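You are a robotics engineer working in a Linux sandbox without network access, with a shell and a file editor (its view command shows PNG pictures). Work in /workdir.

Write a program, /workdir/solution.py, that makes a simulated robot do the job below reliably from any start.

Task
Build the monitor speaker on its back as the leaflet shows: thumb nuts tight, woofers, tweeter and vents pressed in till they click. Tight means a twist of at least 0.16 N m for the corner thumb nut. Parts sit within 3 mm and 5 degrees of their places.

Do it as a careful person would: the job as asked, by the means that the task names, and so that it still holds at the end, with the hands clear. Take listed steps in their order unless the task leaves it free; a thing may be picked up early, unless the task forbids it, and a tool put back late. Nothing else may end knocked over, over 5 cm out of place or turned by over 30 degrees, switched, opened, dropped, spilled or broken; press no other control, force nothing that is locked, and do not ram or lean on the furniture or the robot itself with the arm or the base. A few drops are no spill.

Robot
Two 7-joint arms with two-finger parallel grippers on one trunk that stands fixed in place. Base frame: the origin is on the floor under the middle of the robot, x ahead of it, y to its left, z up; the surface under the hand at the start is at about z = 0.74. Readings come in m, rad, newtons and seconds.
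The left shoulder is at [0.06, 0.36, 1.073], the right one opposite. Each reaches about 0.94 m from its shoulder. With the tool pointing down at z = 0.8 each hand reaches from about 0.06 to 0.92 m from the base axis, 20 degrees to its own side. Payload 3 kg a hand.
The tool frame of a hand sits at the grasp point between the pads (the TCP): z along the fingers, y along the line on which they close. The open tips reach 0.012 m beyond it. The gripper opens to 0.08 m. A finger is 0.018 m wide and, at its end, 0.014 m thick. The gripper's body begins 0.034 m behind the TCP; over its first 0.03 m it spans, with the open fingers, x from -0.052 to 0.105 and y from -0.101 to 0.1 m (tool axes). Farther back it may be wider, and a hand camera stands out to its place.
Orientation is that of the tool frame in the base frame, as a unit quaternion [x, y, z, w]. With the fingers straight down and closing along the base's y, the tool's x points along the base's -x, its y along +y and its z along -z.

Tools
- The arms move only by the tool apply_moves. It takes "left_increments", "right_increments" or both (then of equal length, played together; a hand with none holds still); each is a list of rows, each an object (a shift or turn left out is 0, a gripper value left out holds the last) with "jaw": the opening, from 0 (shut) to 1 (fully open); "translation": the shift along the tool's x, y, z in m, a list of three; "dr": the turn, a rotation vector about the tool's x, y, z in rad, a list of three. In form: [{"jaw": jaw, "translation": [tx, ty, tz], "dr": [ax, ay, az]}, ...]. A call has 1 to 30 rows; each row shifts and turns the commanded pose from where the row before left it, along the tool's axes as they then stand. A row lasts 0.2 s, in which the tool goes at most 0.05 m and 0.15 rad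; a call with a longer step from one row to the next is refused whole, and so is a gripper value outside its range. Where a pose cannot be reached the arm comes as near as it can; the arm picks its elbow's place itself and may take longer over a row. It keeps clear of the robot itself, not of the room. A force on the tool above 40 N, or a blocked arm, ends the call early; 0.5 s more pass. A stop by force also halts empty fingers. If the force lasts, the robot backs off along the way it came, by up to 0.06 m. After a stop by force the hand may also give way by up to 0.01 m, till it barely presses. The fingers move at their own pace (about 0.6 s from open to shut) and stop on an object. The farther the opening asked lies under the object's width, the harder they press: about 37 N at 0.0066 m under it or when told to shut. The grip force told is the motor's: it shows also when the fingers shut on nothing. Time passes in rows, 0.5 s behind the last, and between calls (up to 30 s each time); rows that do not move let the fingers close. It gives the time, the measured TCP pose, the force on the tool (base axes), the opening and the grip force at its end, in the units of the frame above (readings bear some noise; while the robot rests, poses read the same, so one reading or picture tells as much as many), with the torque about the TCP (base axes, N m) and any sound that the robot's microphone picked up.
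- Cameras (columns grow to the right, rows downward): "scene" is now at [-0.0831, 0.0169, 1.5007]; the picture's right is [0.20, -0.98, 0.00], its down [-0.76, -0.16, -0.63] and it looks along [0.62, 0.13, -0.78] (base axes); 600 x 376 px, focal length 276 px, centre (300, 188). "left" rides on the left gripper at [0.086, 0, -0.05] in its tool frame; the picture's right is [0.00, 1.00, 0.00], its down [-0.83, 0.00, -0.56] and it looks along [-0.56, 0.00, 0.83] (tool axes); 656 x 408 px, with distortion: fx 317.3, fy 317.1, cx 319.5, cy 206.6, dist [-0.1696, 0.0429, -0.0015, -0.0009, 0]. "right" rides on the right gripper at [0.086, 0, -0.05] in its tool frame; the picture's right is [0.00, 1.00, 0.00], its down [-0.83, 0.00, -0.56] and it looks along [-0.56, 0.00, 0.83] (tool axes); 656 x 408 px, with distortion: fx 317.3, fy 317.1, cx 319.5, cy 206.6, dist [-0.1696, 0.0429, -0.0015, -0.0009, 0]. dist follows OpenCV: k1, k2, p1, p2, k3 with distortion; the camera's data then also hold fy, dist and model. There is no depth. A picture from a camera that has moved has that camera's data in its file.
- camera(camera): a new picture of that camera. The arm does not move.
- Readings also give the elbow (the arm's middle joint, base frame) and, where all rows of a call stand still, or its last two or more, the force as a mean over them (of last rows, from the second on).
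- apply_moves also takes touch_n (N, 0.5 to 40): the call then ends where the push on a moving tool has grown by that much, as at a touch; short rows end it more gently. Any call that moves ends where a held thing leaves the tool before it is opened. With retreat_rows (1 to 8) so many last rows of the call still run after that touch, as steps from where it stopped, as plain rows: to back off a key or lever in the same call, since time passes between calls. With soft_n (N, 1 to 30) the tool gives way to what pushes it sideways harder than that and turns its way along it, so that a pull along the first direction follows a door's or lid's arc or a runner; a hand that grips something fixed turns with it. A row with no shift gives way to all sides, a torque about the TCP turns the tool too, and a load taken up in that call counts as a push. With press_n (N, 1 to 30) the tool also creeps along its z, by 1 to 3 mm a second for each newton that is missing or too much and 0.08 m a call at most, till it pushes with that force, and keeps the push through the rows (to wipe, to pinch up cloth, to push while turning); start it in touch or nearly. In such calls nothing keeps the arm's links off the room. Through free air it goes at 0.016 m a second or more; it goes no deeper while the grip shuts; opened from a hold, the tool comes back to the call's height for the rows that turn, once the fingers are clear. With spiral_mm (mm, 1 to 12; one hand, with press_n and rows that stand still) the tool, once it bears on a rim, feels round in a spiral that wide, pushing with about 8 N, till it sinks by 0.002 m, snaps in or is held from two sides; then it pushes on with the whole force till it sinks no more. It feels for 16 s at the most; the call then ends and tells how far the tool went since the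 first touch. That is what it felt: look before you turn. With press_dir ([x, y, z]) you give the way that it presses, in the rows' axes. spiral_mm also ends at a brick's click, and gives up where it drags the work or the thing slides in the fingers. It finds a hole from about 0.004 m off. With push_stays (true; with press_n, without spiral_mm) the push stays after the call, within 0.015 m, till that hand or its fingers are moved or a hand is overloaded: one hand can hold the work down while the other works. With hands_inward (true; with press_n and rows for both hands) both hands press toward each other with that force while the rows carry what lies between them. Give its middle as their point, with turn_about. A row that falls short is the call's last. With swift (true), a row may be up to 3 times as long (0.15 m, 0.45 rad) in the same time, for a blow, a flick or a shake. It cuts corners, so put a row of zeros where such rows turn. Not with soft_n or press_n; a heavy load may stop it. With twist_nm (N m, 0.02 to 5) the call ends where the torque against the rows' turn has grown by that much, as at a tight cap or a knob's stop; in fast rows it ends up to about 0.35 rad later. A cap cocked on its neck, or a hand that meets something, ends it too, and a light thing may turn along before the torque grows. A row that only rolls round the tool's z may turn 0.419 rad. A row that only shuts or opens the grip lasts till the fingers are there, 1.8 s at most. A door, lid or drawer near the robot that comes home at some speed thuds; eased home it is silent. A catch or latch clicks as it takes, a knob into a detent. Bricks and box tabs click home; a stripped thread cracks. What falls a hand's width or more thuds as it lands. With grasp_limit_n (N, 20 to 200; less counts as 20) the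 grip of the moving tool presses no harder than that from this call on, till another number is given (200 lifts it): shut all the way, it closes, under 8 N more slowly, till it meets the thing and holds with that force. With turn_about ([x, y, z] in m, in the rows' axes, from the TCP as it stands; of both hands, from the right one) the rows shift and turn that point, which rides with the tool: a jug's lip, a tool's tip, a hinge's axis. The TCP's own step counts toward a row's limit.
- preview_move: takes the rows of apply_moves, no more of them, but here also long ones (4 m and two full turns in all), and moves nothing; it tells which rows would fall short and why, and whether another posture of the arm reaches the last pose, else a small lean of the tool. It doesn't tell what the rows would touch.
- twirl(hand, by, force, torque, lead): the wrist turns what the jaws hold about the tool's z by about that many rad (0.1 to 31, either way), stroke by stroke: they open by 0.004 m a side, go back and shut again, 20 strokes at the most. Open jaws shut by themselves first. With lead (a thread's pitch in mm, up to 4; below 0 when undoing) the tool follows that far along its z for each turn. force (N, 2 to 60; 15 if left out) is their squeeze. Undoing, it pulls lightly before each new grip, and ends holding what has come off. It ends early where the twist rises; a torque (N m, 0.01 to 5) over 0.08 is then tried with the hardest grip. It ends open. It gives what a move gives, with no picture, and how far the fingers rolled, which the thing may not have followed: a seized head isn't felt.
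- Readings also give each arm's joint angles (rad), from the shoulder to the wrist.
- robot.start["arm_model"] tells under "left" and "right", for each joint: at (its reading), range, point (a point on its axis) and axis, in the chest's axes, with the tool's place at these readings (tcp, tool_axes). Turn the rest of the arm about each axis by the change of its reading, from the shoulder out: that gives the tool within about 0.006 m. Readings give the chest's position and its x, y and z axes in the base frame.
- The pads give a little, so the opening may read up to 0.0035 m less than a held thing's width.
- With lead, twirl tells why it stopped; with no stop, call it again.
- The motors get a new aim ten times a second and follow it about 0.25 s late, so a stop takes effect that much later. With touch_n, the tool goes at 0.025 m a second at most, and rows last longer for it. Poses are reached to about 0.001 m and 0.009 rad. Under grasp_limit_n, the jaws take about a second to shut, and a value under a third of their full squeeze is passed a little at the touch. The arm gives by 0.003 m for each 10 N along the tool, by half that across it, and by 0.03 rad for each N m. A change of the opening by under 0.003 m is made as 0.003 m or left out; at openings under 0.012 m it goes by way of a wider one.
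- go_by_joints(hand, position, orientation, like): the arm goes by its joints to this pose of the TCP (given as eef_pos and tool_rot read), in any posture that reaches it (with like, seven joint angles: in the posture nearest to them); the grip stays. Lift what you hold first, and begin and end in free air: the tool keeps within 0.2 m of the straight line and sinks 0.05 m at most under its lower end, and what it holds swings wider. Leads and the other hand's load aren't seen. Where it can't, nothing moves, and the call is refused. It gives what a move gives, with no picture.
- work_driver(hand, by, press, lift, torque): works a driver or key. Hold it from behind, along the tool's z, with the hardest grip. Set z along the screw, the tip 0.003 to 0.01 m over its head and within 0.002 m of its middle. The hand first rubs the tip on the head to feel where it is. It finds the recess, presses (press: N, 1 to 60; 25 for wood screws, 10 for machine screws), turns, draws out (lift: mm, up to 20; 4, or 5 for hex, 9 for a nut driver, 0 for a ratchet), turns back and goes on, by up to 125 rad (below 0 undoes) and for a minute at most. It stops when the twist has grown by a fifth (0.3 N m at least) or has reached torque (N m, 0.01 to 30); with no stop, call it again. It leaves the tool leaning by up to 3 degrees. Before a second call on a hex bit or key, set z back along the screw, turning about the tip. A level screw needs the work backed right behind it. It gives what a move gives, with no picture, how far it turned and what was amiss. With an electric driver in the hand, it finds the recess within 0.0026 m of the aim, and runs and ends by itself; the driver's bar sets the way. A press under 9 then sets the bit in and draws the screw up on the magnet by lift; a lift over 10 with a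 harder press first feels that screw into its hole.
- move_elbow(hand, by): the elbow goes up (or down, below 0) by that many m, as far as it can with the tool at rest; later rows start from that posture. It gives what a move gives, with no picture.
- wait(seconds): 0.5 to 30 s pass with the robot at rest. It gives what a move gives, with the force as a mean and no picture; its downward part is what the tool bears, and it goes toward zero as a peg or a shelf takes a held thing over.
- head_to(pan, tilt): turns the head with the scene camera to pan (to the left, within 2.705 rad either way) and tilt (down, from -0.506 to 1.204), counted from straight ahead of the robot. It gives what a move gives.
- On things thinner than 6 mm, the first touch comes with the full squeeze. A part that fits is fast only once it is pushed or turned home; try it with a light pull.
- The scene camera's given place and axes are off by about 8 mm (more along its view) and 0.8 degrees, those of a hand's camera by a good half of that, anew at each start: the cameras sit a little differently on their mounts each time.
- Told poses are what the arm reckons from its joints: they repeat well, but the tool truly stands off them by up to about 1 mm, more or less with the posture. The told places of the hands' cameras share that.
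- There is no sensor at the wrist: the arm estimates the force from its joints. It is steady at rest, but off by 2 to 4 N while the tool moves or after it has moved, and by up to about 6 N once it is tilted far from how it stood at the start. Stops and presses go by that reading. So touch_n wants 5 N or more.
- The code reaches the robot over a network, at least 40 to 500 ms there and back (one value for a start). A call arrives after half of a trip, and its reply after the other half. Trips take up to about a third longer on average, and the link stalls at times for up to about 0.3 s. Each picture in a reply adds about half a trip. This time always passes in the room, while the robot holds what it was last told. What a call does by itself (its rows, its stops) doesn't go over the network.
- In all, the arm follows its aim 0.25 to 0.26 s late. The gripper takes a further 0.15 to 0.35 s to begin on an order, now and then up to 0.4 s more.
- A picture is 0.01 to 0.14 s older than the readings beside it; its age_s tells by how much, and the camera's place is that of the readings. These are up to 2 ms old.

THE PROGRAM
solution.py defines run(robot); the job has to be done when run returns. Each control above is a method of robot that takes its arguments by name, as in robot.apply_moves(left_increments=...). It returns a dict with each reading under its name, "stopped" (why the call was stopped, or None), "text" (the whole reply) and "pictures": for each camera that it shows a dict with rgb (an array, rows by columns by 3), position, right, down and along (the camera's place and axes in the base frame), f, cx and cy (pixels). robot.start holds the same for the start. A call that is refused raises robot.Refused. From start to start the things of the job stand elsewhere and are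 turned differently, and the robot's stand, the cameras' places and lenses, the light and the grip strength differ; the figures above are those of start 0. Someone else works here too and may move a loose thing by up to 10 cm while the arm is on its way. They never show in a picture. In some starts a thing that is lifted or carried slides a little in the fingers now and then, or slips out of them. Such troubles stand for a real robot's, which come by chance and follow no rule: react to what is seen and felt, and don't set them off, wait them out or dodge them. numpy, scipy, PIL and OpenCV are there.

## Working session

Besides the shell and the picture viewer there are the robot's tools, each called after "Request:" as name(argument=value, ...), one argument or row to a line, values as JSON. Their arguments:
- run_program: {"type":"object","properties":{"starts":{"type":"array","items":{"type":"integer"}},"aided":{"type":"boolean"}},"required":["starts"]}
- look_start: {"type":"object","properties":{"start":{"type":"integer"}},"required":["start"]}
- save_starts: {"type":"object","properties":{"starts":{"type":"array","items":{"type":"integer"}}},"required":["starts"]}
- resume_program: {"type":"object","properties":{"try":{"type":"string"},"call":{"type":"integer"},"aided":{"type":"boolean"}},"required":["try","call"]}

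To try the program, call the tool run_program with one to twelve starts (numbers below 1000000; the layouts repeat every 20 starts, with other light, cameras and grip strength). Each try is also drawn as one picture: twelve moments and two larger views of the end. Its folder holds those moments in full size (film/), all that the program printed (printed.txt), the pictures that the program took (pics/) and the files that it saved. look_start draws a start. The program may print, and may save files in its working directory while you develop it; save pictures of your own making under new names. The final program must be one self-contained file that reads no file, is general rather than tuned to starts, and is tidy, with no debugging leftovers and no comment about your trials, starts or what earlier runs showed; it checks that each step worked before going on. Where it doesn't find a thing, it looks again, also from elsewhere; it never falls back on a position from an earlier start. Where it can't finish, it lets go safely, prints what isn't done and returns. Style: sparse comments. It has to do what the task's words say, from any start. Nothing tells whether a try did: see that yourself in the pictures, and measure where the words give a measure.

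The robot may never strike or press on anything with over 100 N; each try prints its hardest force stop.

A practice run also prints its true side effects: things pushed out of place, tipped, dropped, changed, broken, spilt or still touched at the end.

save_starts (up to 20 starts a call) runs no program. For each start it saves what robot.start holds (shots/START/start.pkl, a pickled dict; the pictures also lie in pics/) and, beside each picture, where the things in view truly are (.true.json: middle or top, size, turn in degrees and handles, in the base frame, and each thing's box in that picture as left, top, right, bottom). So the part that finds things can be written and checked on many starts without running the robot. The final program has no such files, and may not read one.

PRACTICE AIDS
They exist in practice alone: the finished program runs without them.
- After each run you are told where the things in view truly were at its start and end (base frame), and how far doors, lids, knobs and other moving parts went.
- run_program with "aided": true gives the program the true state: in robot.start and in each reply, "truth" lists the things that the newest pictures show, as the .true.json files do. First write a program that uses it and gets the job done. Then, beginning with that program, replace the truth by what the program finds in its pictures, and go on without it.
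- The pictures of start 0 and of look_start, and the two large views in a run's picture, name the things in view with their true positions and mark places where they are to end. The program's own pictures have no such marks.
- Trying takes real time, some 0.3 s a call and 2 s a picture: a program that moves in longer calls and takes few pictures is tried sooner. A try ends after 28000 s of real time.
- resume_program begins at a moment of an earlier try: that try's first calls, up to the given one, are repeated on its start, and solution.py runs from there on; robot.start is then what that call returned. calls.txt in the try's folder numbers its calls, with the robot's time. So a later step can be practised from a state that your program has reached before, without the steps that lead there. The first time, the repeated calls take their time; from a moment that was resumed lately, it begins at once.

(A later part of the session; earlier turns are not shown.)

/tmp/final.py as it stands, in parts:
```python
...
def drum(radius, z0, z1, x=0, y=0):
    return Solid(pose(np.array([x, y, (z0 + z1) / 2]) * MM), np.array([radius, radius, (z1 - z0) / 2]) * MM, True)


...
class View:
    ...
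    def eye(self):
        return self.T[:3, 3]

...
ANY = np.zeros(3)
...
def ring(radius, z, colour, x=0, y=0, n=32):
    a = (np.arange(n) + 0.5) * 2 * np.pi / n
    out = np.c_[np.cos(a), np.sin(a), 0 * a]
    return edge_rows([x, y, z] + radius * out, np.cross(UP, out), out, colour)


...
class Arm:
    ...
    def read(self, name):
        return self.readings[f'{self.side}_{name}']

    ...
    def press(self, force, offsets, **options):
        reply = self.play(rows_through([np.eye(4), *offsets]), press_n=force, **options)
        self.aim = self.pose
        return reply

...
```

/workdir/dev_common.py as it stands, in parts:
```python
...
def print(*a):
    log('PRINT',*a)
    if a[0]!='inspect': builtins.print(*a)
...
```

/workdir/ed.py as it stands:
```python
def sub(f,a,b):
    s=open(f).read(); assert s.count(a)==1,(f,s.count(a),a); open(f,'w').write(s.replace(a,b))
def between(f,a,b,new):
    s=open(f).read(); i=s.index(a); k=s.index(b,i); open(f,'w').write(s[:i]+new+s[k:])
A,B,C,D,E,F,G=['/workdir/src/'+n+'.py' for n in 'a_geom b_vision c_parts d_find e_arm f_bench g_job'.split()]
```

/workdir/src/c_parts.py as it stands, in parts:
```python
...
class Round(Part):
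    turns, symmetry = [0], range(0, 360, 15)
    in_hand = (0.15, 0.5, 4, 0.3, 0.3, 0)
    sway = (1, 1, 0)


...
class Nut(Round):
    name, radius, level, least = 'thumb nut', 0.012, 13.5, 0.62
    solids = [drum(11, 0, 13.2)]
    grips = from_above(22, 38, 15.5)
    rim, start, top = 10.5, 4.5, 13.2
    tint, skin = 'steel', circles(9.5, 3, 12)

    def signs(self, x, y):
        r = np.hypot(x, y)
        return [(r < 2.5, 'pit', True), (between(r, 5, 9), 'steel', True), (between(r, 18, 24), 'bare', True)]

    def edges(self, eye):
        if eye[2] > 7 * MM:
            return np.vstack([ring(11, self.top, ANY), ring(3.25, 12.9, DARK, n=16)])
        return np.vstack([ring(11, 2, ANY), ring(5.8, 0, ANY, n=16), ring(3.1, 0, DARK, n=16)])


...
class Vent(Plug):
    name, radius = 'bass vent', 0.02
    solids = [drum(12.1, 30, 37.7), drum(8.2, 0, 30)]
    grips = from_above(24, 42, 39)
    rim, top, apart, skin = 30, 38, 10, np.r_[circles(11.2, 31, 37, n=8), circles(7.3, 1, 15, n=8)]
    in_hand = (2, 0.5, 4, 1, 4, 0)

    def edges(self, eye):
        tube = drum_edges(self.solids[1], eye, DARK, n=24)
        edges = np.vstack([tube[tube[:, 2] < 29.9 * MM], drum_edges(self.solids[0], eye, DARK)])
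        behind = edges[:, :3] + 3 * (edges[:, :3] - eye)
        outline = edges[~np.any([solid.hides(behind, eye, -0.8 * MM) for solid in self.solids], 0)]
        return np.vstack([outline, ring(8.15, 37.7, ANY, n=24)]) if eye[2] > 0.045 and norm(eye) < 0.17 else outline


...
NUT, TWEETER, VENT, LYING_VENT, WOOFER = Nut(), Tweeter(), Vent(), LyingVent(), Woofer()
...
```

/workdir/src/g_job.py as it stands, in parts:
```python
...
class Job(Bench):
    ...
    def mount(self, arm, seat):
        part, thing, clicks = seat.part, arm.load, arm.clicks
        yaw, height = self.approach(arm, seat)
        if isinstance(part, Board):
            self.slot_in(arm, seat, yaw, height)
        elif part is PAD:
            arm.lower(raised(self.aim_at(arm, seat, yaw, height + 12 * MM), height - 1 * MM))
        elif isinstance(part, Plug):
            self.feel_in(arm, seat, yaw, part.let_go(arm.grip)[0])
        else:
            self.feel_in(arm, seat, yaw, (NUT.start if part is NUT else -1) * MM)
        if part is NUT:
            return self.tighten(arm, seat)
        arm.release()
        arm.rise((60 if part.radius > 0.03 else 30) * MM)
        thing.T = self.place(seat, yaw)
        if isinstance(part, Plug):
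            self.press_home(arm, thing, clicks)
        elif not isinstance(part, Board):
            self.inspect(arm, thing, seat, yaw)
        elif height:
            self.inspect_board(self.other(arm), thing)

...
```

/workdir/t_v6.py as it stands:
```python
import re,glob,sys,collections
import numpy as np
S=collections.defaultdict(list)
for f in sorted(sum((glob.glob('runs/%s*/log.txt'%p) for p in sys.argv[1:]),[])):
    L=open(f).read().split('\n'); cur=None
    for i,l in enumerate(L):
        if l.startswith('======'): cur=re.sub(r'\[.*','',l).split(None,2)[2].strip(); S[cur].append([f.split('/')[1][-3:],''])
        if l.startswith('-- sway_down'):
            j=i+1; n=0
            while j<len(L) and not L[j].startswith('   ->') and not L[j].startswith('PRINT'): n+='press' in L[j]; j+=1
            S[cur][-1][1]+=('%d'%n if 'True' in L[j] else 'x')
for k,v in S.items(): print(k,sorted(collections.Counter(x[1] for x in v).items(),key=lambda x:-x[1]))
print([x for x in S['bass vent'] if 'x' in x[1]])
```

```bash
cd /workdir && python t_v6.py 047 042; cat dev_r.py; awk 'length>120{print FILENAME": "FNR": "length}' src/*.py
```

```text
crossover board [('0', 22), ('1', 2)]
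damping pad [('', 48)]
long side board [('0', 45), ('1', 2), ('', 1)]
short side board [('0', 44), ('00', 2)]
front baffle [('0', 23)]
thumb nut [('0', 72), ('1', 18)]
tweeter [('0', 16), ('1', 3), ('2', 2), ('x2', 1)]
bass vent [('0', 16), ('1', 5), ('xx2', 4), ('2', 4), ('x0', 3), ('x2', 3), ('x1', 3), ('xx1', 2), ('xx0', 2), ('xxxx0', 1), ('xxxxxx1', 1)]
woofer [('0', 44)]
[['140', 'xx2'], ['143', 'x0'], ['143', 'x2'], ['145', 'x2'], ['145', 'x2'], ['146', 'x1'], ['155', 'xx2'], ['155', 'xx2'], ['158', 'x0'], ['159', 'x0'], ['169', 'xxxx0'], ['170', 'xx1'], ['171', 'x1'], ['171', 'xx0'], ['180', 'xx0'], ['180', 'xx2'], ['182', 'xxxxxx1'], ['196', 'xx1'], ['196', 'x1']]
DROP.update(seats=[],last=13); RESUME=('047_start169',556)
def down(arm,part,goal,sway,n,top,bottom):
    offsets=swaying(sway,n); heights=np.linspace(part.rim+top,part.rim-bottom,n)*MM
    return arm.move(*[raised(goal,z)@off for z,off in zip(heights,offsets)],touch_n=7) or arm.over(goal)<(part.rim-2.8)*MM
def sB(j,arm,part,goal):
    if down(arm,part,goal,part.sway,24,1.5,4.5): return 0
    for k,mm in enumerate((3,5)):
        arm.press(8,[np.eye(4)]*3,spiral_mm=mm)
        if arm.over(goal)<(part.rim-2.8)*MM: return k+1
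    return 'x'
def sC(j,arm,part,goal):
    for k,x in enumerate((0,1.2,-1.2,2.4,-2.4)):
        g=goal@spot(x)
        if k: arm.rise(4*MM); arm.settle(raised(g,(part.rim+3)*MM))
        if down(arm,part,g,(0.7,0.7,0),24,1.5,4.5): return k
    return 'x'
def sA(j,arm,part,goal): return 0 if j.sway_down(arm,part,goal,1) else 'x'
_fi=Job.feel_in
def fi(j,arm,seat,yaw,depth):
    part=seat.part; res={}
    for ex in (0,-1.5,1.5,-0.7,0.7,2.2):
        for name,s in (('A',sA),('B',sB),('C',sC)):
            goal=j.aim_at(arm,seat,yaw,(part.rim+4)*MM)@spot(ex)
            arm.settle(raised(goal,(part.rim+4)*MM)); t=arm.readings['t']
            r=s(j,arm,part,goal); e=offset(goal@spot(-ex),arm.pose)[:2]*1e3
            log('TRIAL',name,ex,r,'%.0fs'%(arm.readings['t']-t),e,pstr(arm.grip.T))
            arm.rise((part.rim+10)*MM-arm.over(goal))
    return _fi(j,arm,seat,yaw,depth)
Job.feel_in=fi
src/b_vision.py: 327: 121
src/b_vision.py: 388: 121
src/c_parts.py: 159: 126
src/c_parts.py: 257: 127
src/c_parts.py: 264: 124
src/c_parts.py: 294: 132
src/c_parts.py: 295: 124
src/c_parts.py: 393: 128
src/c_parts.py: 443: 123
src/f_bench.py: 27: 124
src/f_bench.py: 142: 121
src/f_bench.py: 156: 123
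src/g_job.py: 152: 125
src/g_job.py: 205: 122
src/g_job.py: 250: 123
src/g_job.py: 514: 123
src/g_job.py: 521: 126
src/g_job.py: 555: 122
```

```bash
cd /workdir && python - <<'E'
from ed import *
sub(G,"""            if part is NUT:
                arm.press(8, [np.eye(4)] * 3, spiral_mm=2 * more)
""","""            if isinstance(part, Round):
                arm.press(8, [np.eye(4)] * 3, spiral_mm=part.spiral * more)
""")
sub(C,"    sway = (1, 1, 0)\n","    sway, spiral = (1, 1, 0), 2.5\n")
sub(C,"    rim, start, top = 10.5, 4.5, 13.2\n","    rim, start, top, spiral = 10.5, 4.5, 13.2, 2\n")
sub(C,"drum(12.1, 30, 37.7), drum(8.2, 0, 30)","drum(12.25, 30, 37.7), drum(8.27, 0, 30)")
sub(C,"ring(8.15, 37.7, ANY, n=24)","ring(8.25, 37.7, ANY, n=24)")
E
cat src/a_geom.py src/f_bench.py
```

```text
"""Builds the monitor speaker on its back, step by step as the leaflet shows."""
from contextlib import contextmanager, suppress
from functools import cached_property, lru_cache
from itertools import islice, product

import cv2
import numpy as np
from scipy.optimize import linear_sum_assignment
from scipy.spatial import ConvexHull, KDTree
from scipy.spatial.transform import Rotation

DEG = np.pi / 180
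MM = 1e-3
UP = np.array([0.0, 0.0, 1.0])
DOWN = np.diag([-1.0, 1.0, -1.0])
TABLE = 0.74


# ---------------------------------------------------------------- geometry

def rot(vector):
    return cv2.Rodrigues(np.asarray(vector, float))[0]


def rotvec(R):
    return Rotation.from_matrix(R).as_rotvec()


def rz(angle):
    return rot([0, 0, angle])


def pose(p=(0, 0, 0), R=None):
    T = np.eye(4)
    T[:3, 3] = p
    if R is not None:
        T[:3, :3] = R
    return T


def flat(x, y, z, yaw=0.0):
    return pose([x, y, z], rz(yaw))


def inv(T):
    return pose(-T[:3, :3].T @ T[:3, 3], T[:3, :3].T)


def apply(T, points):
    return np.asarray(points, float) @ T[:3, :3].T + T[:3, 3]


def nudge(T, step):
    """T shifted and turned along its own axes."""
    return T @ pose(step[:3], rot(step[3:]))


def shifted(T, by):
    return pose(T[:3, 3] + by, T[:3, :3])


def raised(T, height):
    return shifted(T, height * UP)


def backed(T, distance):
    """A tool pose moved as steeply up as the plane between its fingers allows."""
    return shifted(T, distance * unit(UP - T[2, 1] * T[:3, 1]))


def plumb(T):
    """A tool pose turned about its closing line until the fingers point most nearly down."""
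    return nudge(T, [0, 0, 0, 0, np.arctan2(-T[2, 0], -T[2, 2]), 0])


def offset(a, b):
    """The shift and the turn that lead from pose a to pose b, along a's axes."""
    step = inv(a) @ b
    return np.r_[step[:3, 3], rotvec(step[:3, :3])]


def tilt_of(T):
    return np.arccos(np.clip(abs(T[2, 2]), 0, 1))


def yaw_of(T):
    return np.arctan2(T[1, 0], T[0, 0])


def wrap(angle, period=2 * np.pi):
    return (angle + period / 2) % period - period / 2


def norm(v):
    return float(np.linalg.norm(v))


def unit(v):
    v = np.asarray(v, float)
    return v / np.maximum(np.linalg.norm(v, axis=-1, keepdims=True), 1e-12)


# ---------------------------------------------------------------- the table and what lies on it

SAFE = 0.93
SURVEY = ((0.43, 0.36, 1.03), (0.62, 0.36, 1.0), (0.62, 0.09, 1.0), (0.43, 0.09, 1.03))


def overlook(x, y, z):
    return upright([x, y, z], 0, [0, 15 * DEG, 0])


class Bench:
    """Keeps track of the things on the table, and moves the hands safely among them."""

    def __init__(self, robot):
        readings = dict(robot.start)
        self.arms = [Arm(robot, readings, side) for side in ('left', 'right')]
        self.speaker = self.rack = self.leaflet = None
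        self.loose, self.filled, self.faults = [], [], []
        self.strangers = self.clutter = self.room = np.zeros((0, 3))

    def other(self, arm):
        return self.arms[arm is self.arms[0]]

    def things(self, *but):
        return [t for t in (self.speaker, self.rack, self.leaflet, *self.loose) if t and t not in but and t.state != 'lost']

    def solids(self, *but):
        return [solid for thing in self.things(*but) for solid in thing.body]

    def points(self, *but):
        return np.vstack([apply(thing.T, thing.part.points) for thing in self.things(*but)])

    def place(self, seat, yaw=0):
        return self.speaker.T @ seat.T @ spot(yaw=yaw)

    def racked(self):
        return [t for t in self.loose if t.slot is not None and t.state == 'resting'
                and all(t is not arm.load for arm in self.arms) and norm(offset(self.rack.T @ t.slot, t.T)) < 0.01]

    # ---- moving

    def clearance(self, T, gap, points):
        """The least distance from the hand at T to those of the points that are not below its fingertips."""
        bottom = hand_bottom(T, gap)
        return hand_distance(T, gap, points[points[:, 2] > bottom - 0.5 * MM]) if bottom >= TABLE + 1 * MM else 0.0

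    def cost(self, arm, T, gap, points):
        strain = arm.strain(T)
        clear = self.clearance(T, gap, points) if strain < np.inf else 0
        if clear < 2.5 * MM:
            return np.inf
        return strain + 5 * ramp(clear, 25 * MM, 0) ** 2 + 4 * ramp(self.clearance(T, gap, self.clutter), 8 * MM, 0)

    def travel(self, arm, goal, opening=None, alone=True):
        """Goes up, across and gently down. Near the leaflet it draws back before it turns."""
        if alone:
            self.park(self.other(arm))
        height = SAFE
        if arm.load:
            hang = max(T[2, 3] - apply(T @ inv(arm.grip.T), arm.load.part.points)[:, 2].min() for T in (arm.aim, goal))
            height += max(0, hang - 0.07)
        route = [raised(T, max(0, height - T[2, 3])) for T in (arm.aim, goal)]
        if self.leaflet:
            leaflet = apply(self.leaflet.T, LEAFLET.points)
            reach = arm.load.part.radius + 0.03 if arm.load else 0
            for T in arm.path(*route, 0.045)[:-1]:
                if self.clearance(T, 0.08, leaflet) < 20 * MM or self.leaflet.solids[0].distance(T[:3, 3]) < reach:
                    back = self.leaflet.p[0] - max(0.07, reach - 0.04)
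                    route[1:1] = [shifted(T, [min(0, back - T[0, 3]), 0, 0]) for T in route]
                    break
        for T in route:
            if norm(offset(arm.aim, T)) > 1 * MM:
                arm.go(T, opening=opening if T is route[-1] else None)
                arm.lift_elbow()
        if goal[2, 3] < height or (opening and abs(arm.gap - opening) > 2 * MM):
            arm.go(goal, opening=opening, touch_n=12)

    def park(self, arm):
        if norm(offset(arm.aim, arm.home)) > 0.02:
            self.travel(arm, arm.home, alone=False)
            arm.unwind()

    # ---- looking

    def look_round(self, shift=(0, 0)):
        views = []
        for arm in self.arms:
            for x, y, z in SURVEY:
                self.travel(arm, overlook(x + shift[0], arm.sign * y + shift[1], z), None if arm.load else 0.08)
                views.append((arm, arm.look()))
            if arm.white is None:
                arm.white = np.median([view.white for _, view in views[-len(SURVEY):]], 0)
        return views

    def begin(self):
        """Finds the baffle, learns on it how the hand cameras sit, and then finds everything else."""
        for shift in ((0, 0), (-0.05, 0.04), (-0.08, -0.04)):
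            views = self.look_round(shift)
            for _, T in Plan([view for _, view in views]).matches(BAFFLE, 1):
                baffle = Thing(BAFFLE, T)
                if all(self.calibrate(arm, baffle) for arm in self.arms[::-1]):
                    self.study(views)
                    self.strangers = self.clutter
                    return
        raise Trouble('the front baffle was not found')

    def calibrate(self, arm, baffle):
        T, middle, views = baffle.T, baffle.p[:2], []
        azimuth = np.arctan2(*(middle - arm.shoulder)[::-1])
        for turn, z, back in ((45, 0.97, 0.03), (-25, 0.89, 0), (-95, 0.96, 0.03), (-165, 0.89, 0)):
            yaw = azimuth + arm.sign * turn * DEG
            goal = upright([*middle, z] - rz(yaw) @ [back, 0, 0], yaw)
            arm.go(goal) if views else self.travel(arm, goal)
            views.append(arm.look())
        around = [[0, 0, 0], *(rz(a * DEG) @ [0.024, 0, 0] for a in range(0, 360, 60))]
        for radius, turn, centres in ((0.018, 4 * DEG, around), (0.004, 0, around[:1])):
            fits = []
            for view in views:
                tries = (locate(view, BAFFLE, shifted(T, centre + z * MM * UP), radius, turn, FREE)
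                         for z in (0, -8, 8) for centre in centres)
                fits += islice((found for found in tries if found.share > 0.8), 1)
            if len(fits) < 3:
                return False
            lens_fix, T, error = calibrate(fits)
            for view in views:
                view.T = view.told @ lens_fix
        if error < 0.5:
            arm.lens_fix, baffle.T = lens_fix, T
        return error < 0.5

    def study(self, views):
        """Finds afresh everything that rests on the table."""
        for arm, view in views:
            view.T, view.white = view.told @ arm.lens_fix, arm.white
        views, racked = [view for _, view in views], self.racked()
        held, places = [arm.load for arm in self.arms], [thing.p for thing in self.things()]
        resting = [thing for thing in self.loose if thing not in held and thing.state == 'resting' and thing.on_table]
        self.loose = [thing for thing in self.loose if thing not in resting + racked]
        if not self.leaflet:
            self.leaflet = next((Thing(LEAFLET, T) for score, T in Plan(views).matches(LEAFLET, 1) if score > 0.5), None)
        for T in Plan(views, self.solids(self.speaker, self.rack)).find(Speaker(self.filled)):
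            self.speaker = Thing(Speaker(self.filled), self.same_way(T, self.speaker))
        if not self.rack:
            racked = [Thing(part, slot, slot) for part, slot in zip([LONG_BOARD] * 2 + [SHORT_BOARD] * 2, Rack.slots)]
        for T in Plan(views, self.solids(self.rack)).find(Rack(racked)):
            self.rack = Thing(Rack(), T)
        if self.rack:
            self.loose += [Thing(board.part, self.rack.T @ board.slot, board.slot) for board in racked]
        for part in (BAFFLE, WOOFER, CROSSOVER, PAD, TWEETER, LYING_VENT, NUT):
            count = sum(seat.part.name == part.name and seat not in self.filled for seat in SEATS)
            alike = [thing for thing in self.loose if thing.part.name == part.name]
            lost = [thing for thing in alike if thing.state == 'lost']
            count -= len(alike) - len(lost)
            found = Plan(views, self.solids()).find(part, count, self.strangers[:None if lost else 0]) if count > 0 else []
            missing = [Thing(part, thing.T, state='lost') for thing in resting if thing.part.name == part.name
                       and all(norm(thing.p - T[:3, 3]) > 0.01 for T in found)]
            self.loose = [thing for thing in self.loose if thing not in lost] + (lost + missing)[:count - len(found)]
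            for T in found:
                known = not lost or any(norm(T[:3, 3] - p) < 0.01 for p in places)
                self.loose.append(Thing(part, T, state='resting' if known else 'lost'))
        self.clutter, self.room = Plan(views, self.solids()).clutter()

    def survey(self):
        views = self.look_round(np.random.uniform([-0.07, -0.05], [0, 0.05]))
        lost = [thing for thing in self.loose if thing.state == 'lost']
        self.study(views)
        for thing in lost:
            if thing in self.loose:
                hunt = Hunt([view for _, view in views], thing.part, self.things(), self.strangers)
                merit, T = hunt.find((0.58, 0), (0.28, 0.55))
                thing.T = T if merit > 0.18 else thing.T

    @staticmethod
    def same_way(T, thing):
        """The frame looks the same from both ends: this keeps the end that was its front."""
        return T @ spot(yaw=180) if thing and T[:3, 0] @ thing.T[:3, 0] < 0 else T

    def whole(self, thing):
        """The thing by which this one is found, its looks, and the boards that stand in it."""
        racked = self.racked()
        return (self.rack, Rack(racked), racked) if thing in (self.rack, *racked) else (thing, thing.part, [])

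    def sight(self, view, thing):
        """Whether the view shows the thing about where it was; if so, its place is corrected."""
        thing, part, boards = self.whole(thing)
        T, turn, freedom, solids = thing.T, 2.5 * DEG, ON_TABLE, self.solids(thing, *boards)
        if thing is self.speaker:
            T, freedom = shifted(T, (TABLE - T[2, 3]) * UP), (20, 20, 1, 0, 0, 20)
        elif len(part.turns) == 1:
            turn, freedom = 0, (20, 20, 0, 0, 0, 0)
        found = locate(view, part, T, 6 * MM, turn, freedom, solids)
        seen = found.shows(part)
        if found.share < part.least + 0.12:
            wide = locate(view, part, T, 18 * MM, 4 * turn, freedom, solids)
            unmoved = norm(offset(found.T, wide.T)[:3]) < 1 * MM and norm(offset(found.T, T)[:3]) < 3 * MM
            found = wide if wide.share > found.share + 0.05 else found
            seen = found.shows(part, 0.65 if unmoved else 1)
        if seen:
            thing.move(found.T, boards)
        return seen

    def look_for(self, arm, thing):
        """Seeks a thing that is not where it was: first round that place, then over the whole table."""
        thing.part = LYING_VENT if thing.part is VENT else thing.part
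        thing, part, boards = self.whole(thing)
        (x, y), lost, found = thing.p[:2], thing.state == 'lost', []
        views = self.look_from(arm, [overlook(np.clip(x - 0.03, 0.36, 0.62), np.clip(y + side, -0.5, 0.5), 1.0)
                                     for side in (-0.06, 0.06)])
        if views and not isinstance(part, Board):
            plan = Plan(views, self.solids(thing, *boards), (x, y), [0.15 + part.radius] * 2)
            found = plan.find(part, 1, self.strangers[:None if lost else 0])
        if found and not lost:
            thing.move(self.same_way(found[0], thing) if thing is self.speaker else found[0], boards)
        elif not (thing in self.loose and self.hunt(arm, thing, views, found + [thing.T])):
            self.survey()

    def look_from(self, arm, poses):
        views, points = [], self.points()
        for goal in poses:
            if arm.strain(goal) < np.inf and self.clearance(goal, 0.08, points) > 25 * MM:
                self.travel(arm, goal, None if arm.load else 0.08)
                views.append(arm.look())
        return views

    def hunt(self, arm, thing, views, likely, glimpse=None):
        """Looks at the thing's place from all round. Tells whether it lies near there, in whatever pose."""
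        part, (place, half) = thing.part, (thing.p, 0.16) if glimpse is None else (glimpse, 0.07)
        middle = np.clip(place[:2], [0.38, -0.55], [0.68, 0.55])
        yaws = np.arctan2(*(middle - arm.shoulder)[::-1]) + arm.sign * np.array([45, -25, -95, -165]) * DEG
        views = views + self.look_from(arm, [upright([*middle, 1.0] - rz(yaw) @ [0.06, 0, 0], yaw) for yaw in yaws])
        if len(views) < 2:
            return False
        likely = likely + [self.place(seat) for seat in SEATS if seat.part is part and seat not in self.filled]
        if thing.slot is not None:
            likely += [self.rack.T @ thing.slot @ spot(x) for x in range(-60, 61, 6)]
        merit, T = Hunt(views, part, self.things(thing), self.strangers).find(place[:2], (half, half), likely)
        # Tints tell little on the speaker and the rack, so a weak fit counts there if a second look repeats it.
        weak = merit > 0.22 and any(norm(other.p[:2] - T[:2, 3]) < 0.14 for other in (self.speaker, self.rack) if other)
        if merit < 0.42 and not (weak and glimpse is not None and norm(T[:3, 3] - glimpse) < 4 * MM):
            return weak and glimpse is None and self.hunt(arm, thing, views[:2], [], T[:3, 3])
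        thing.T, thing.state = T, 'askew'
        level = flat(*T[:2, 3], TABLE, yaw_of(T @ inv(part.rest))) @ part.rest
        slot = Rack.slot_at(inv(self.rack.T) @ T) if isinstance(part, Board) else None
        if slot is not None:
            thing.T, thing.slot, thing.state = self.rack.T @ slot, slot, 'resting'
        elif part is LYING_VENT:
            thing.part = VENT if T[2, 2] > 0.7 else part
        elif thing.slot is None and norm(offset(level, T) * [1, 1, 1, 0.03, 0.03, 0]) < 3 * MM:
            thing.T, thing.state = level, 'resting'
        return True

    def measure_load(self, arm, view, least):
        """Corrects how the load sits in the fingers, if enough of its edges agree."""
        load = arm.load
        found = locate_held(view, load.part.as_held(arm.grip, arm.gap), load.T, arm.pose, load.part.in_hand)
        if found.share > least and found.count >= 10:
            load.T, arm.grip = found.T, arm.grip.at(inv(found.T) @ arm.pose)

    # ---- taking and leaving

    def pick(self, arm, thing, grip):
        """Takes the thing, or else finds out where it has gone."""
        self.travel(arm, backed(grip.on(thing.T), thing.part.hover * MM), grip.opening)
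        if thing.state != 'askew' and not self.sight(arm.look(), thing):
            self.look_for(arm, thing)
            return False
        if thing.state == 'askew' or isinstance(thing.part, Board):
            thing.state = 'lost'
        goal = grip.on(thing.T)
        arm.settle(backed(goal, 20 * MM))
        if arm.lower(goal, 8) > 3 * MM:
            arm.rise(25 * MM)
            raise Trouble(f'the fingers met something on their way to the {thing.part.name}')
        arm.take(thing, grip)
        thing.state = 'resting'
        arm.rise(30 * MM)
        return True

    def free_place(self, arm, thing, grip, laid, suits=lambda T: True, dearest=4):
        """The nearest free place on the table where this hand can set the thing down, laid that way."""
        part, points = thing.part, self.points(thing)
        spots = self.room[(self.room[:, 2] > part.radius + 0.012) & between(self.room[:, 0], 0.3, 0.7), :2]
        spots = list(spots) + [thing.origin] + ([] if thing is arm.load or thing.state != 'resting' else [thing.p[:2]])
        for xy in sorted(spots, key=lambda xy: norm(xy - thing.p[:2])):
            poses = [flat(*xy, TABLE, yaw * DEG) @ laid for yaw in range(0, 360, 30)]
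            if np.hypot(*(points[:, :2] - xy).T).min() < part.radius + (0.012 if part.radius > 0.035 else 0.03):
                continue
            for T in sorted(poses, key=lambda T: arm.strain(T @ grip.T)):
                if self.cost(arm, T @ grip.T, grip.opening, points) < dearest and suits(T):
                    return T

    def set_down(self, arm, T):
        goal = T @ arm.grip.T
        self.travel(arm, raised(goal, 30 * MM))
        arm.settle(raised(goal, 22 * MM))
        arm.lower(raised(goal, -1.5 * MM))
        thing = arm.release()
        thing.T = T
        if tilt_of(T @ inv(thing.part.rest)) > 2 * DEG or isinstance(thing.part, Board):
            thing.state = 'lost'
        arm.rise(40 * MM)
```

```bash
cd /workdir && cat > t_lint.py <<'E'
import ast,glob,re,collections
src=''.join(open(f).read() for f in sorted(glob.glob('src/*.py')))
t=ast.parse(src)
used=collections.Counter()
for n in ast.walk(t):
    if isinstance(n,ast.Name) and isinstance(n.ctx,ast.Load): used[n.id]+=1
    if isinstance(n,ast.Attribute) and isinstance(n.ctx,ast.Load): used[n.attr]+=1
for n in ast.walk(t):
    if isinstance(n,(ast.FunctionDef,ast.ClassDef)) and not used[n.name] and not n.name.startswith('__'): print('unused def',n.name,n.lineno)
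    if isinstance(n,(ast.Import,ast.ImportFrom)):
        for a in n.names:
            if not used[a.asname or a.name]: print('unused import',a.name)
    if isinstance(n,ast.Attribute) and isinstance(n.ctx,ast.Store) and not used[n.attr]: print('unused attr',n.attr,n.lineno)
    if isinstance(n,ast.Name) and isinstance(n.ctx,ast.Store) and not used[n.id] and n.id!='_': print('unused name',n.id,n.lineno)
    if isinstance(n,ast.FunctionDef):
        loads={m.id for m in ast.walk(n) if isinstance(m,ast.Name) and isinstance(m.ctx,ast.Load)}
        for m in ast.walk(n):
            if isinstance(m,ast.Name) and isinstance(m.ctx,ast.Store) and m.id not in loads and m.id!='_': print('unused local',n.name,m.id,m.lineno)
        for a in n.args.args:
            if a.arg not in loads and a.arg not in('self','cls'): print('unused arg',n.name,a.arg)
import builtins
defined=set(dir(builtins))|{n.name for n in ast.walk(t) if isinstance(n,(ast.FunctionDef,ast.ClassDef))}|{n.id for n in ast.walk(t) if isinstance(n,ast.Name) and isinstance(n.ctx,ast.Store)}|{a.arg for n in ast.walk(t) if isinstance(n,ast.arguments) for a in n.args+n.kwonlyargs+[x for x in (n.vararg,n.kwarg) if x]}|{a.asname or a.name for n in ast.walk(t) if isinstance(n,(ast.Import,ast.ImportFrom)) for a in n.names}|{n.name for n in ast.walk(t) if isinstance(n,ast.ExceptHandler)}
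for n in ast.walk(t):
    if isinstance(n,ast.Name) and n.id not in defined: print('undefined',n.id,n.lineno)
E
python t_lint.py; cat src/b_vision.py
```

```text
unused def run 2345
unused arg as_held grip
unused arg as_held gap
unused arg oriented views
unused arg oriented solids
unused arg let_go grip
unused arg let_go grip
unused arg let_go grip
unused arg pinched grip


class Solid:
    """A box, or a cylinder along its z, for sight lines and clearances."""

    def __init__(self, T, half, round=False):
        self.T, self.half, self.round = T, np.asarray(half, float), round

    def moved(self, T):
        return Solid(T @ self.T, self.half, self.round)

    def distance(self, points):
        q = np.abs(apply(inv(self.T), points))
        if self.round:
            q = np.stack([np.hypot(q[..., 0], q[..., 1]), q[..., 2]], -1) - self.half[1:]
        else:
            q = q - self.half
        return np.linalg.norm(np.maximum(q, 0), axis=-1) + np.minimum(q.max(-1), 0)

    def hides(self, points, eye, margin):
        back = inv(self.T)
        p = apply(back, points)
        d = apply(back, eye) - p
        d[np.abs(d) < 1e-9] = 1e-9
        half = self.half + margin
        a, b = (-half - p) / d, (half - p) / d
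        enter, leave = np.minimum(a, b), np.maximum(a, b)
        if self.round:
            dd, pd = (d[:, :2] ** 2).sum(1), (p[:, :2] * d[:, :2]).sum(1)
            root = np.sqrt(np.maximum(pd ** 2 - dd * ((p[:, :2] ** 2).sum(1) - half[0] ** 2), 0))
            enter[:, :2], leave[:, :2] = ((-pd - root) / dd)[:, None], ((-pd + root) / dd)[:, None]
        return np.maximum(enter.max(1), 0) < np.minimum(leave.min(1), 1)

    def surface(self, spacing=0.006):
        axes = [np.linspace(-h, h, int(2 * h / spacing) + 2) for h in self.half]
        p = np.stack(np.meshgrid(*axes), -1).reshape(-1, 3)
        p = p[(np.abs(p) > self.half - 1e-9).any(1)]
        if self.round:
            p[:, :2] *= np.minimum(1, self.half[0] / (np.hypot(p[:, 0], p[:, 1]) + 1e-9))[:, None]
        return apply(self.T, p)


def box(x0, x1, y0, y1, z0, z1):
    """From millimetres, as are all the shapes below."""
    low, high = np.array([x0, y0, z0]) * MM, np.array([x1, y1, z1]) * MM
    return Solid(pose((low + high) / 2), np.abs(high - low) / 2)


def drum(radius, z0, z1, x=0, y=0):
    return Solid(pose(np.array([x, y, (z0 + z1) / 2]) * MM), np.array([radius, radius, (z1 - z0) / 2]) * MM, True)


def fingers(gap):
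    g = gap / 2 / MM
    return [part for s in (-1, 1) for part in (
        box(-9, 9, s * g, s * (g + 14), -8, 12),
        box(-10, 10, s * (g + 7), s * (g + 19), -20, -8),
        box(-11, 11, s * (g + 7), s * (g + 27), -38, -20))]


HAND_BODY = [box(-21, 21, -101, 101, -50, -36), box(-29, 29, -102, 102, -105, -50),
             box(-52, -30, -21, 21, -90, -44), box(66, 105, -13, 13, -72, -34),
             box(28, 70, -6, 6, -100, -60), drum(50, -270, -105)]


@lru_cache(64)
def hand_boxes(gap):
    hand = HAND_BODY + fingers(gap)
    return np.array([solid.T[:3, 3] for solid in hand]), np.array([solid.half for solid in hand])


def hand_bottom(T, gap):
    middles, halves = hand_boxes(gap)
    return (apply(T, middles)[:, 2] - halves @ np.abs(T[2, :3])).min()


def hand_distance(T, gap, points):
    """From the hand at T to the nearest of the points, if that is near at all."""
    middles, halves = hand_boxes(gap)
    points = apply(inv(T), points)
    points = points[(np.abs(points) < [0.15, 0.15, 0.3]).all(1)]
    outside = np.maximum(np.abs(points[:, None] - middles) - halves, 0)
    return np.sqrt((outside ** 2).sum(-1).min(initial=0.045 ** 2))


# ---------------------------------------------------------------- pictures

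class View:
    """A picture with its camera's corrected pose and the solids that block its sight."""

    def __init__(self, picture, lens_fix=None, tool=None, gap=None, white=None):
        u, _, vt = np.linalg.svd(np.array([picture['right'], picture['down'], picture['along']]).T)
        self.told = pose(picture['position'], u @ vt)
        self.T = self.told if lens_fix is None else self.told @ lens_fix
        self.focal = np.array([picture['f'], picture.get('fy', picture['f'])])
        self.centre = np.array([picture['cx'], picture['cy']])
        self.dist = np.array(picture.get('dist', np.zeros(5)))
        self.rgb = picture['rgb'].astype(np.float32)
        self.size = np.array(self.rgb.shape[1::-1])
        self.tool = tool
        self.blockers = [] if tool is None else [s.moved(tool) for s in fingers(gap)]
        self.carried = []
        self.white = self.table_colour() if white is None else white

    @property
    def eye(self):
        return self.T[:3, 3]

    def image(self, blur=0.0):
        """Colours relative to the table's, which is 1, 1, 1."""
        rgb = cv2.GaussianBlur(self.rgb, (0, 0), blur) if blur > 0.3 else self.rgb
        return rgb / self.white.astype(np.float32)

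    def grain(self, p):
        """The pixels that count as one at the point p: more than one where it is near."""
        return np.clip(0.5 * MM * self.focal[0] / norm(p - self.eye), 1, 2.5)

    def smooth_at(self, p):
        return self.image(0.8 * (self.grain(p) - 1) ** 0.5)

    def project(self, points, T=None):
        T = self.T if T is None else T
        q = (np.asarray(points, float) - T[:3, 3]) @ T[:3, :3]
        z = np.maximum(q[..., 2], 1e-3)
        x, y = q[..., 0] / z, q[..., 1] / z
        r2 = np.minimum(x * x + y * y, 4)
        k1, k2, p1, p2, k3 = self.dist
        g = 1 + r2 * (k1 + r2 * (k2 + r2 * k3))
        return self.centre + self.focal * np.stack([
            x * g + 2 * p1 * x * y + p2 * (r2 + 2 * x * x),
            y * g + p1 * (r2 + 2 * y * y) + 2 * p2 * x * y], -1)

    def ground(self):
        """For each pixel, the x and y at which it looks onto the table's level."""
        pixels = np.dstack(np.meshgrid(*map(np.arange, self.size))).reshape(-1, 1, 2)
        xy = cv2.undistortPoints((pixels - self.centre) / self.focal, np.eye(3), self.dist)[:, 0]
        rays = np.c_[xy, np.ones(len(xy))] @ self.T[:3, :3].T
        points = self.eye + rays * (TABLE - self.eye[2]) / np.minimum(rays[:, 2:], -1e-3)
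        return points[:, :2].reshape(*self.rgb.shape[:2], 2)

    def inside(self, uv, border=3):
        return ((uv >= border) & (uv <= self.size - 1 - border)).all(-1)

    def sees(self, points, solids=()):
        seen = self.inside(self.project(points))
        for solid in [*self.blockers, *solids]:
            seen[seen] = ~solid.hides(points[seen], self.eye, 1.5 * MM)
        return seen

    def table_colour(self):
        x, y = np.meshgrid(np.arange(0.36, 0.72, 0.01), np.arange(-0.42, 0.42, 0.01))
        points = np.c_[x.ravel(), y.ravel(), np.full(x.size, TABLE)]
        points = points[self.sees(points)]
        colours = sample(self.rgb, self.project(points)[:, None])[:, 0] if len(points) > 50 \
            else self.rgb[::8, ::8].reshape(-1, 3)
        white = np.median(colours, 0)
        for width in (0.3, 0.2, 0.15, 0.15):
            d = np.log((colours + 1) / (white + 1))
            weight = np.exp(-(d.mean(1) / width) ** 2 - (np.ptp(d, axis=1) / (width / 2)) ** 2) + 1e-9
            white = weight @ colours / weight.sum()
        return np.maximum(white, 5)


def sample(image, uv, how=cv2.INTER_LINEAR):
    uv = np.asarray(uv, np.float32)
    grid = uv.reshape(-1, uv.shape[-2], 2)
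    parts = [cv2.remap(image, g[..., 0], g[..., 1], how, borderMode=cv2.BORDER_REPLICATE)
             for g in np.split(grid, range(30000, len(grid), 30000))]
    return np.concatenate(parts).reshape(uv.shape[:-1] + image.shape[2:])


# An edge is a row of point, tangent, outward direction and the change of colour outward.
DARK = np.ones(3) / 3
LIGHT = -DARK
ANY = np.zeros(3)


def edge_rows(points, tangents, outward, colour):
    columns = np.broadcast_arrays(np.asarray(points) * MM, tangents, outward, colour)
    return np.hstack(columns).astype(float)


def ring(radius, z, colour, x=0, y=0, n=32):
    a = (np.arange(n) + 0.5) * 2 * np.pi / n
    out = np.c_[np.cos(a), np.sin(a), 0 * a]
    return edge_rows([x, y, z] + radius * out, np.cross(UP, out), out, colour)


def segment(a, b, outward, colour, spacing=4, least=2):
    a, b = np.array(a, float), np.array(b, float)
    n = max(least, int(norm(b - a) / spacing))
    t = (np.arange(n)[:, None] + 1) / (n + 1)
    return edge_rows(a + t * (b - a), unit(b - a), unit(outward), colour)


def drum_edges(solid, eye, colour, crease=None, n=32):
    """The outline of a cylinder seen from the eye, and its near rim if crease is given."""
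    centre, (radius, _, half) = solid.T[:3, 3] / MM, solid.half / MM
    e = eye / MM - centre
    rows = []
    for s in (-1, 1):
        rim = ring(radius, centre[2] + s * half, colour, *centre[:2], n=n)
        wall_seen, face_seen = rim[:, 6:8] @ e[:2] > radius, s * e[2] > half
        if crease is not None and face_seen:
            rows.append(np.c_[rim[wall_seen, :9], np.tile(crease, (wall_seen.sum(), 1))])
        rim[:, 8] = 0 if face_seen else s
        rim[:, 6:8] *= face_seen
        rows.append(rim[wall_seen != face_seen])
        if norm(e[:2]) > 1.5 * radius:
            a = np.arctan2(e[1], e[0]) + s * np.arccos(radius / norm(e[:2]))
            out = np.array([np.cos(a), np.sin(a), 0])
            foot = centre + radius * out
            rows.append(segment(foot - half * UP, foot + half * UP, out, colour, 6 * radius / n))
    return np.vstack(rows)


def box_edges(solid, eye, colour, crease=None, spacing=4, rounding=0, least=2):
    """The outline of a box seen from the eye, and its inner edges if crease is given."""
    centre, half = solid.T[:3, 3] / MM, solid.half / MM - rounding
    e, axes = eye / MM - centre, np.eye(3)
    rows = [np.zeros((0, 12))]
    for i, j, k in ((0, 1, 2), (1, 2, 0), (2, 0, 1)):
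        for a in (-1, 1):
            for b in (-1, 1):
                first, second = a * e[j] > half[j] + rounding, b * e[k] > half[k] + rounding
                kind = colour if first != second else crease if first else None
                if kind is None:
                    continue
                middle, along = a * half[j] * axes[j] + b * half[k] * axes[k], half[i] * axes[i]
                out = b * axes[k] if first else a * axes[j]
                bulge = unit(a * axes[j] + b * axes[k])
                if first != second:
                    across = unit(np.cross(axes[i], e - middle))
                    bulge = across * np.sign(across @ out)
                middle = centre + middle + rounding * bulge
                rows.append(segment(middle - along, middle + along, out, kind, spacing, least))
    return np.vstack(rows)


def placed_edges(view, part, T, solids):
    """The part's edges that the view can see, with their places and outward normals in it."""
    eye = apply(inv(T), view.eye)
    edges = part.edges(eye)
    for solid in part.solids:
        edges = edges[~solid.hides(edges[:, :3], eye, -0.6 * MM)]
    edges = edges[view.sees(apply(T, edges[:, :3]), solids)]
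    uv, along, out = (view.project(apply(T, edges[:, :3] + 1e-4 * d))
                      for d in (0, edges[:, 3:6], edges[:, 6:9]))
    normal = unit(along - uv)[:, ::-1] * [1, -1]
    normal *= np.sign(((out - uv) * normal).sum(1))[:, None]
    return edges, uv, normal


def contrast(change, colour):
    either = np.sqrt((change ** 2).mean(-1))
    return np.where(colour.any(-1), (change * colour).sum(-1), either)


def find_edges(image, edges, uv, normal, reach):
    """Offsets along the normals to the nearest strong edges, and which of them are clear."""
    s = np.arange(-reach - 1.5, reach + 1.51, 0.5)
    line = uv[:, None] + s[:, None] * normal[:, None]
    along = normal[:, None, ::-1] * [1, -1]
    profile = sum(sample(image, line + k * along, cv2.INTER_CUBIC) for k in (-1.2, 0, 1.2)) / 3
    slope = contrast(profile[:, 2:] - profile[:, :-2], edges[:, None, 9:])
    a, b, c, s = slope[:, :-2], slope[:, 1:-1], slope[:, 2:], s[2:-2]
    merit = np.where((b >= a) & (b >= c), np.sqrt(np.maximum(b, 0)) * np.exp(-0.5 * (s / reach) ** 2), 0)
    pick = np.arange(len(uv)), merit.argmax(1)
    a, b, c = a[pick], b[pick], c[pick]
    shift = s[pick[1]] + 0.25 * (a - c) / np.minimum(a - 2 * b + c, -1e-6)
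    return shift, (merit[pick] > 0) & (b > 0.025)


def solve(residuals, x, scale, prior, rounds=4):
    """Robust least squares, with the given spread about zero for each unknown."""
    for _ in range(rounds):
        r = residuals(x)
        J = np.array([residuals(x + 1e-6 * e) - r for e in np.eye(len(x))]).T / 1e-6
        w = 1 / (scale ** 2 + r ** 2)
        information = J.T @ (J * w[:, None]) + np.diag(prior ** -2.0)
        x = x - np.linalg.solve(information, J.T @ (w * r) + x / prior ** 2)
    return x


class Fit:
    """A pose, with the share and the count of the part's visible edge points that agree with it."""

    def __init__(self, T, share=0.0, count=0, marks=None):
        self.T, self.share, self.count, self.marks = T, share, count, marks

    def shows(self, part, strictness=1.0):
        return self.share >= strictness * part.least and self.count >= 12


ON_TABLE = (20, 20, 0, 0, 0, 20)
FREE = (20, 20, 20, 20, 20, 20)


def edge_marks(view, image, part, T, solids, reach):
    """How many of the part's edge points the view should see, and where it shows an edge near them."""
    edges, uv, normal = placed_edges(view, part, T, solids)
    if len(edges) < 8:
        return 0, None
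    grain = view.grain(T[:3, 3])
    shift, clear = find_edges(image, edges, uv, grain * normal, reach)
    marks = view, edges[clear, :3], (uv + grain * shift[:, None] * normal)[clear], normal[clear]
    return len(edges), marks if clear.sum() >= 8 else None


def fit(views, part, T, freedom=ON_TABLE, solids=(), about=None):
    """Settles the part's edges on those of the pictures.

    The freedom is in mm and degrees, along the base's axes or those of the pose named by about."""
    about = pose(T[:3, 3]) if about is None else about
    prior = np.array(freedom) * np.repeat([MM, DEG], 3)
    basis, prior = np.eye(6)[prior > 0], prior[prior > 0]
    local, x, images = inv(about) @ T, np.zeros(len(prior)), [view.smooth_at(T[:3, 3]) for view in views]

    def at(x):
        return nudge(about, x @ basis) @ local

    def residuals(x):
        return np.concatenate([((view.project(apply(at(x), points)) - uv) * normal).sum(1) / view.grain(T[:3, 3])
                               for view, points, uv, normal in marks])

    for reach in (4, 2.5, 1.5):
        counts, marks = zip(*(edge_marks(view, image, part, at(x), solids, reach) for view, image in zip(views, images)))
        marks = [m for m in marks if m]
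        if not marks:
            return Fit(T)
        x = solve(residuals, x, 0.25 * reach, prior)
    count = int((np.abs(residuals(x)) < 0.8).sum())
    return Fit(at(x), count / sum(counts), count, marks)


def search(view, part, guesses, shifts, solids=()):
    """The best match of the part's edges among the guessed poses, each tried at all the shifts."""
    grain = view.grain(guesses[0][:3, 3])
    best, image = (-1.0, guesses[0]), view.smooth_at(guesses[0][:3, 3])
    for T in guesses:
        edges, uv, normal = placed_edges(view, part, T, solids)
        if len(edges) < 8:
            continue
        keep = np.linspace(0, len(edges) - 1, min(len(edges), 160)).astype(int)
        edges, normal = edges[keep], 1.3 * grain * normal[keep]
        uv = view.project(apply(T, edges[:, :3]) + shifts[:, None])
        change = sample(image, uv + normal) - sample(image, uv - normal)
        score = (np.tanh(contrast(change, edges[:, 9:]) / 0.2) * view.inside(uv)).sum(1) / (len(edges) + 10)
        if score.max() > best[0]:
            best = score.max(), shifted(T, shifts[score.argmax()])
    return best[1]


def lattice(radius, step, first=(1, 0, 0), second=(0, 1, 0)):
    a, b = np.meshgrid(*[np.arange(-radius, radius + step / 2, step)] * 2)
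    keep = np.hypot(a, b) <= radius * 1.05
    return np.outer(a[keep], first) + np.outer(b[keep], second)


def locate(view, part, T, radius=0.008, turn=0.0, freedom=ON_TABLE, solids=()):
    """Finds a part that stands within the radius and the turn of the pose T."""
    step = max(1.5 * norm(view.eye - T[:3, 3]) / view.focal[0], 0.7 * MM, radius / 12)
    n = int(turn * part.radius / step / 1.3)
    guesses = [pose(T[:3, 3], rz(a) @ T[:3, :3]) for a in np.arange(-n, n + 1) * turn / max(n, 1)]
    return fit([view], part, search(view, part, guesses, lattice(radius, step), solids), freedom, solids)


def locate_held(view, part, T, tool, freedom, solids=()):
    """Finds a part in the fingers. It counts as having slid from T only where that fits clearly better."""
    best = fit([view], part, T, freedom, solids, tool)
    for slide, sideways, pivot in ((12 * MM, 0, 0), (4 * MM, 1, 6 * DEG), (12 * MM, 1, 24 * DEG)):
        if best.share < (0.72 if sideways else 0.85):
            step = max(1.5 * norm(view.eye - tool[:3, 3]) / view.focal[0], 0.7 * MM, sideways * slide / 10)
            n = int(pivot * part.radius / step / 1.5)
            turns = np.arange(-n, n + 1) * pivot / max(n, 1)
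            guesses = [nudge(tool, [0, 0, 0, 0, a, 0]) @ inv(tool) @ T for a in turns]
            shifts = np.unique(lattice(slide, step, sideways * tool[:3, 0], tool[:3, 2]), axis=0)
            found = fit([view], part, search(view, part, guesses, shifts, solids), freedom, solids, tool)
            if found.share > best.share + (0.1 if sideways else 0.04) and found.count > best.count:
                best = found
    return best


def locate_seated(view, part, T, solids):
    """Finds a part at its seat T. It counts as riding on the seat's rim only where that fits clearly better."""
    level = locate(view, part, T, 3 * MM, 0, [3] * 6, solids)
    ways = [rz(a * DEG)[:, 0] for a in range(0, 360, 45)]
    poses = [nudge(T, [*(2.5 * way + 0.55 * part.rim * UP) * MM, *np.cross(way, UP) * 0.7 * part.rim * MM / part.radius])
             for way in ways] + [raised(T, 0.9 * part.rim * MM)]
    riding = max((fit([view], part, T, [3] * 6, solids) for T in poses), key=lambda found: found.count)
    return riding if riding.count > 1.2 * level.count else level


def calibrate(fits):
    """A hand camera's true place on its mount, from fits of one resting flat part."""
    start = fits[0].T
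    start = flat(*start[:2, 3], BAFFLE_REST, yaw_of(start))

    def residuals(x):
        T = nudge(start, [*x[6:9], 0, 0, x[9]])
        return np.concatenate([((v.project(apply(T, p), nudge(v.told, x[:6])) - uv) * n).sum(1)
                               for v, p, uv, n in (f.marks[0] for f in fits)])

    x = np.zeros(10)
    prior = np.array([6 * MM] * 3 + [0.6 * DEG] * 3 + [0.05, 0.05, 0.05 * MM, 0.2])
    for scale in (8, 2, 1):
        x = solve(residuals, x, scale, prior, 5)
    errors = np.abs(residuals(x))
    ends = np.cumsum([len(f.marks[0][1]) for f in fits])[:-1]
    worst = max(np.median(e) for e in np.split(errors, ends))
    return nudge(np.eye(4), x[:6]), nudge(start, [*x[6:9], 0, 0, x[9]]), worst
```

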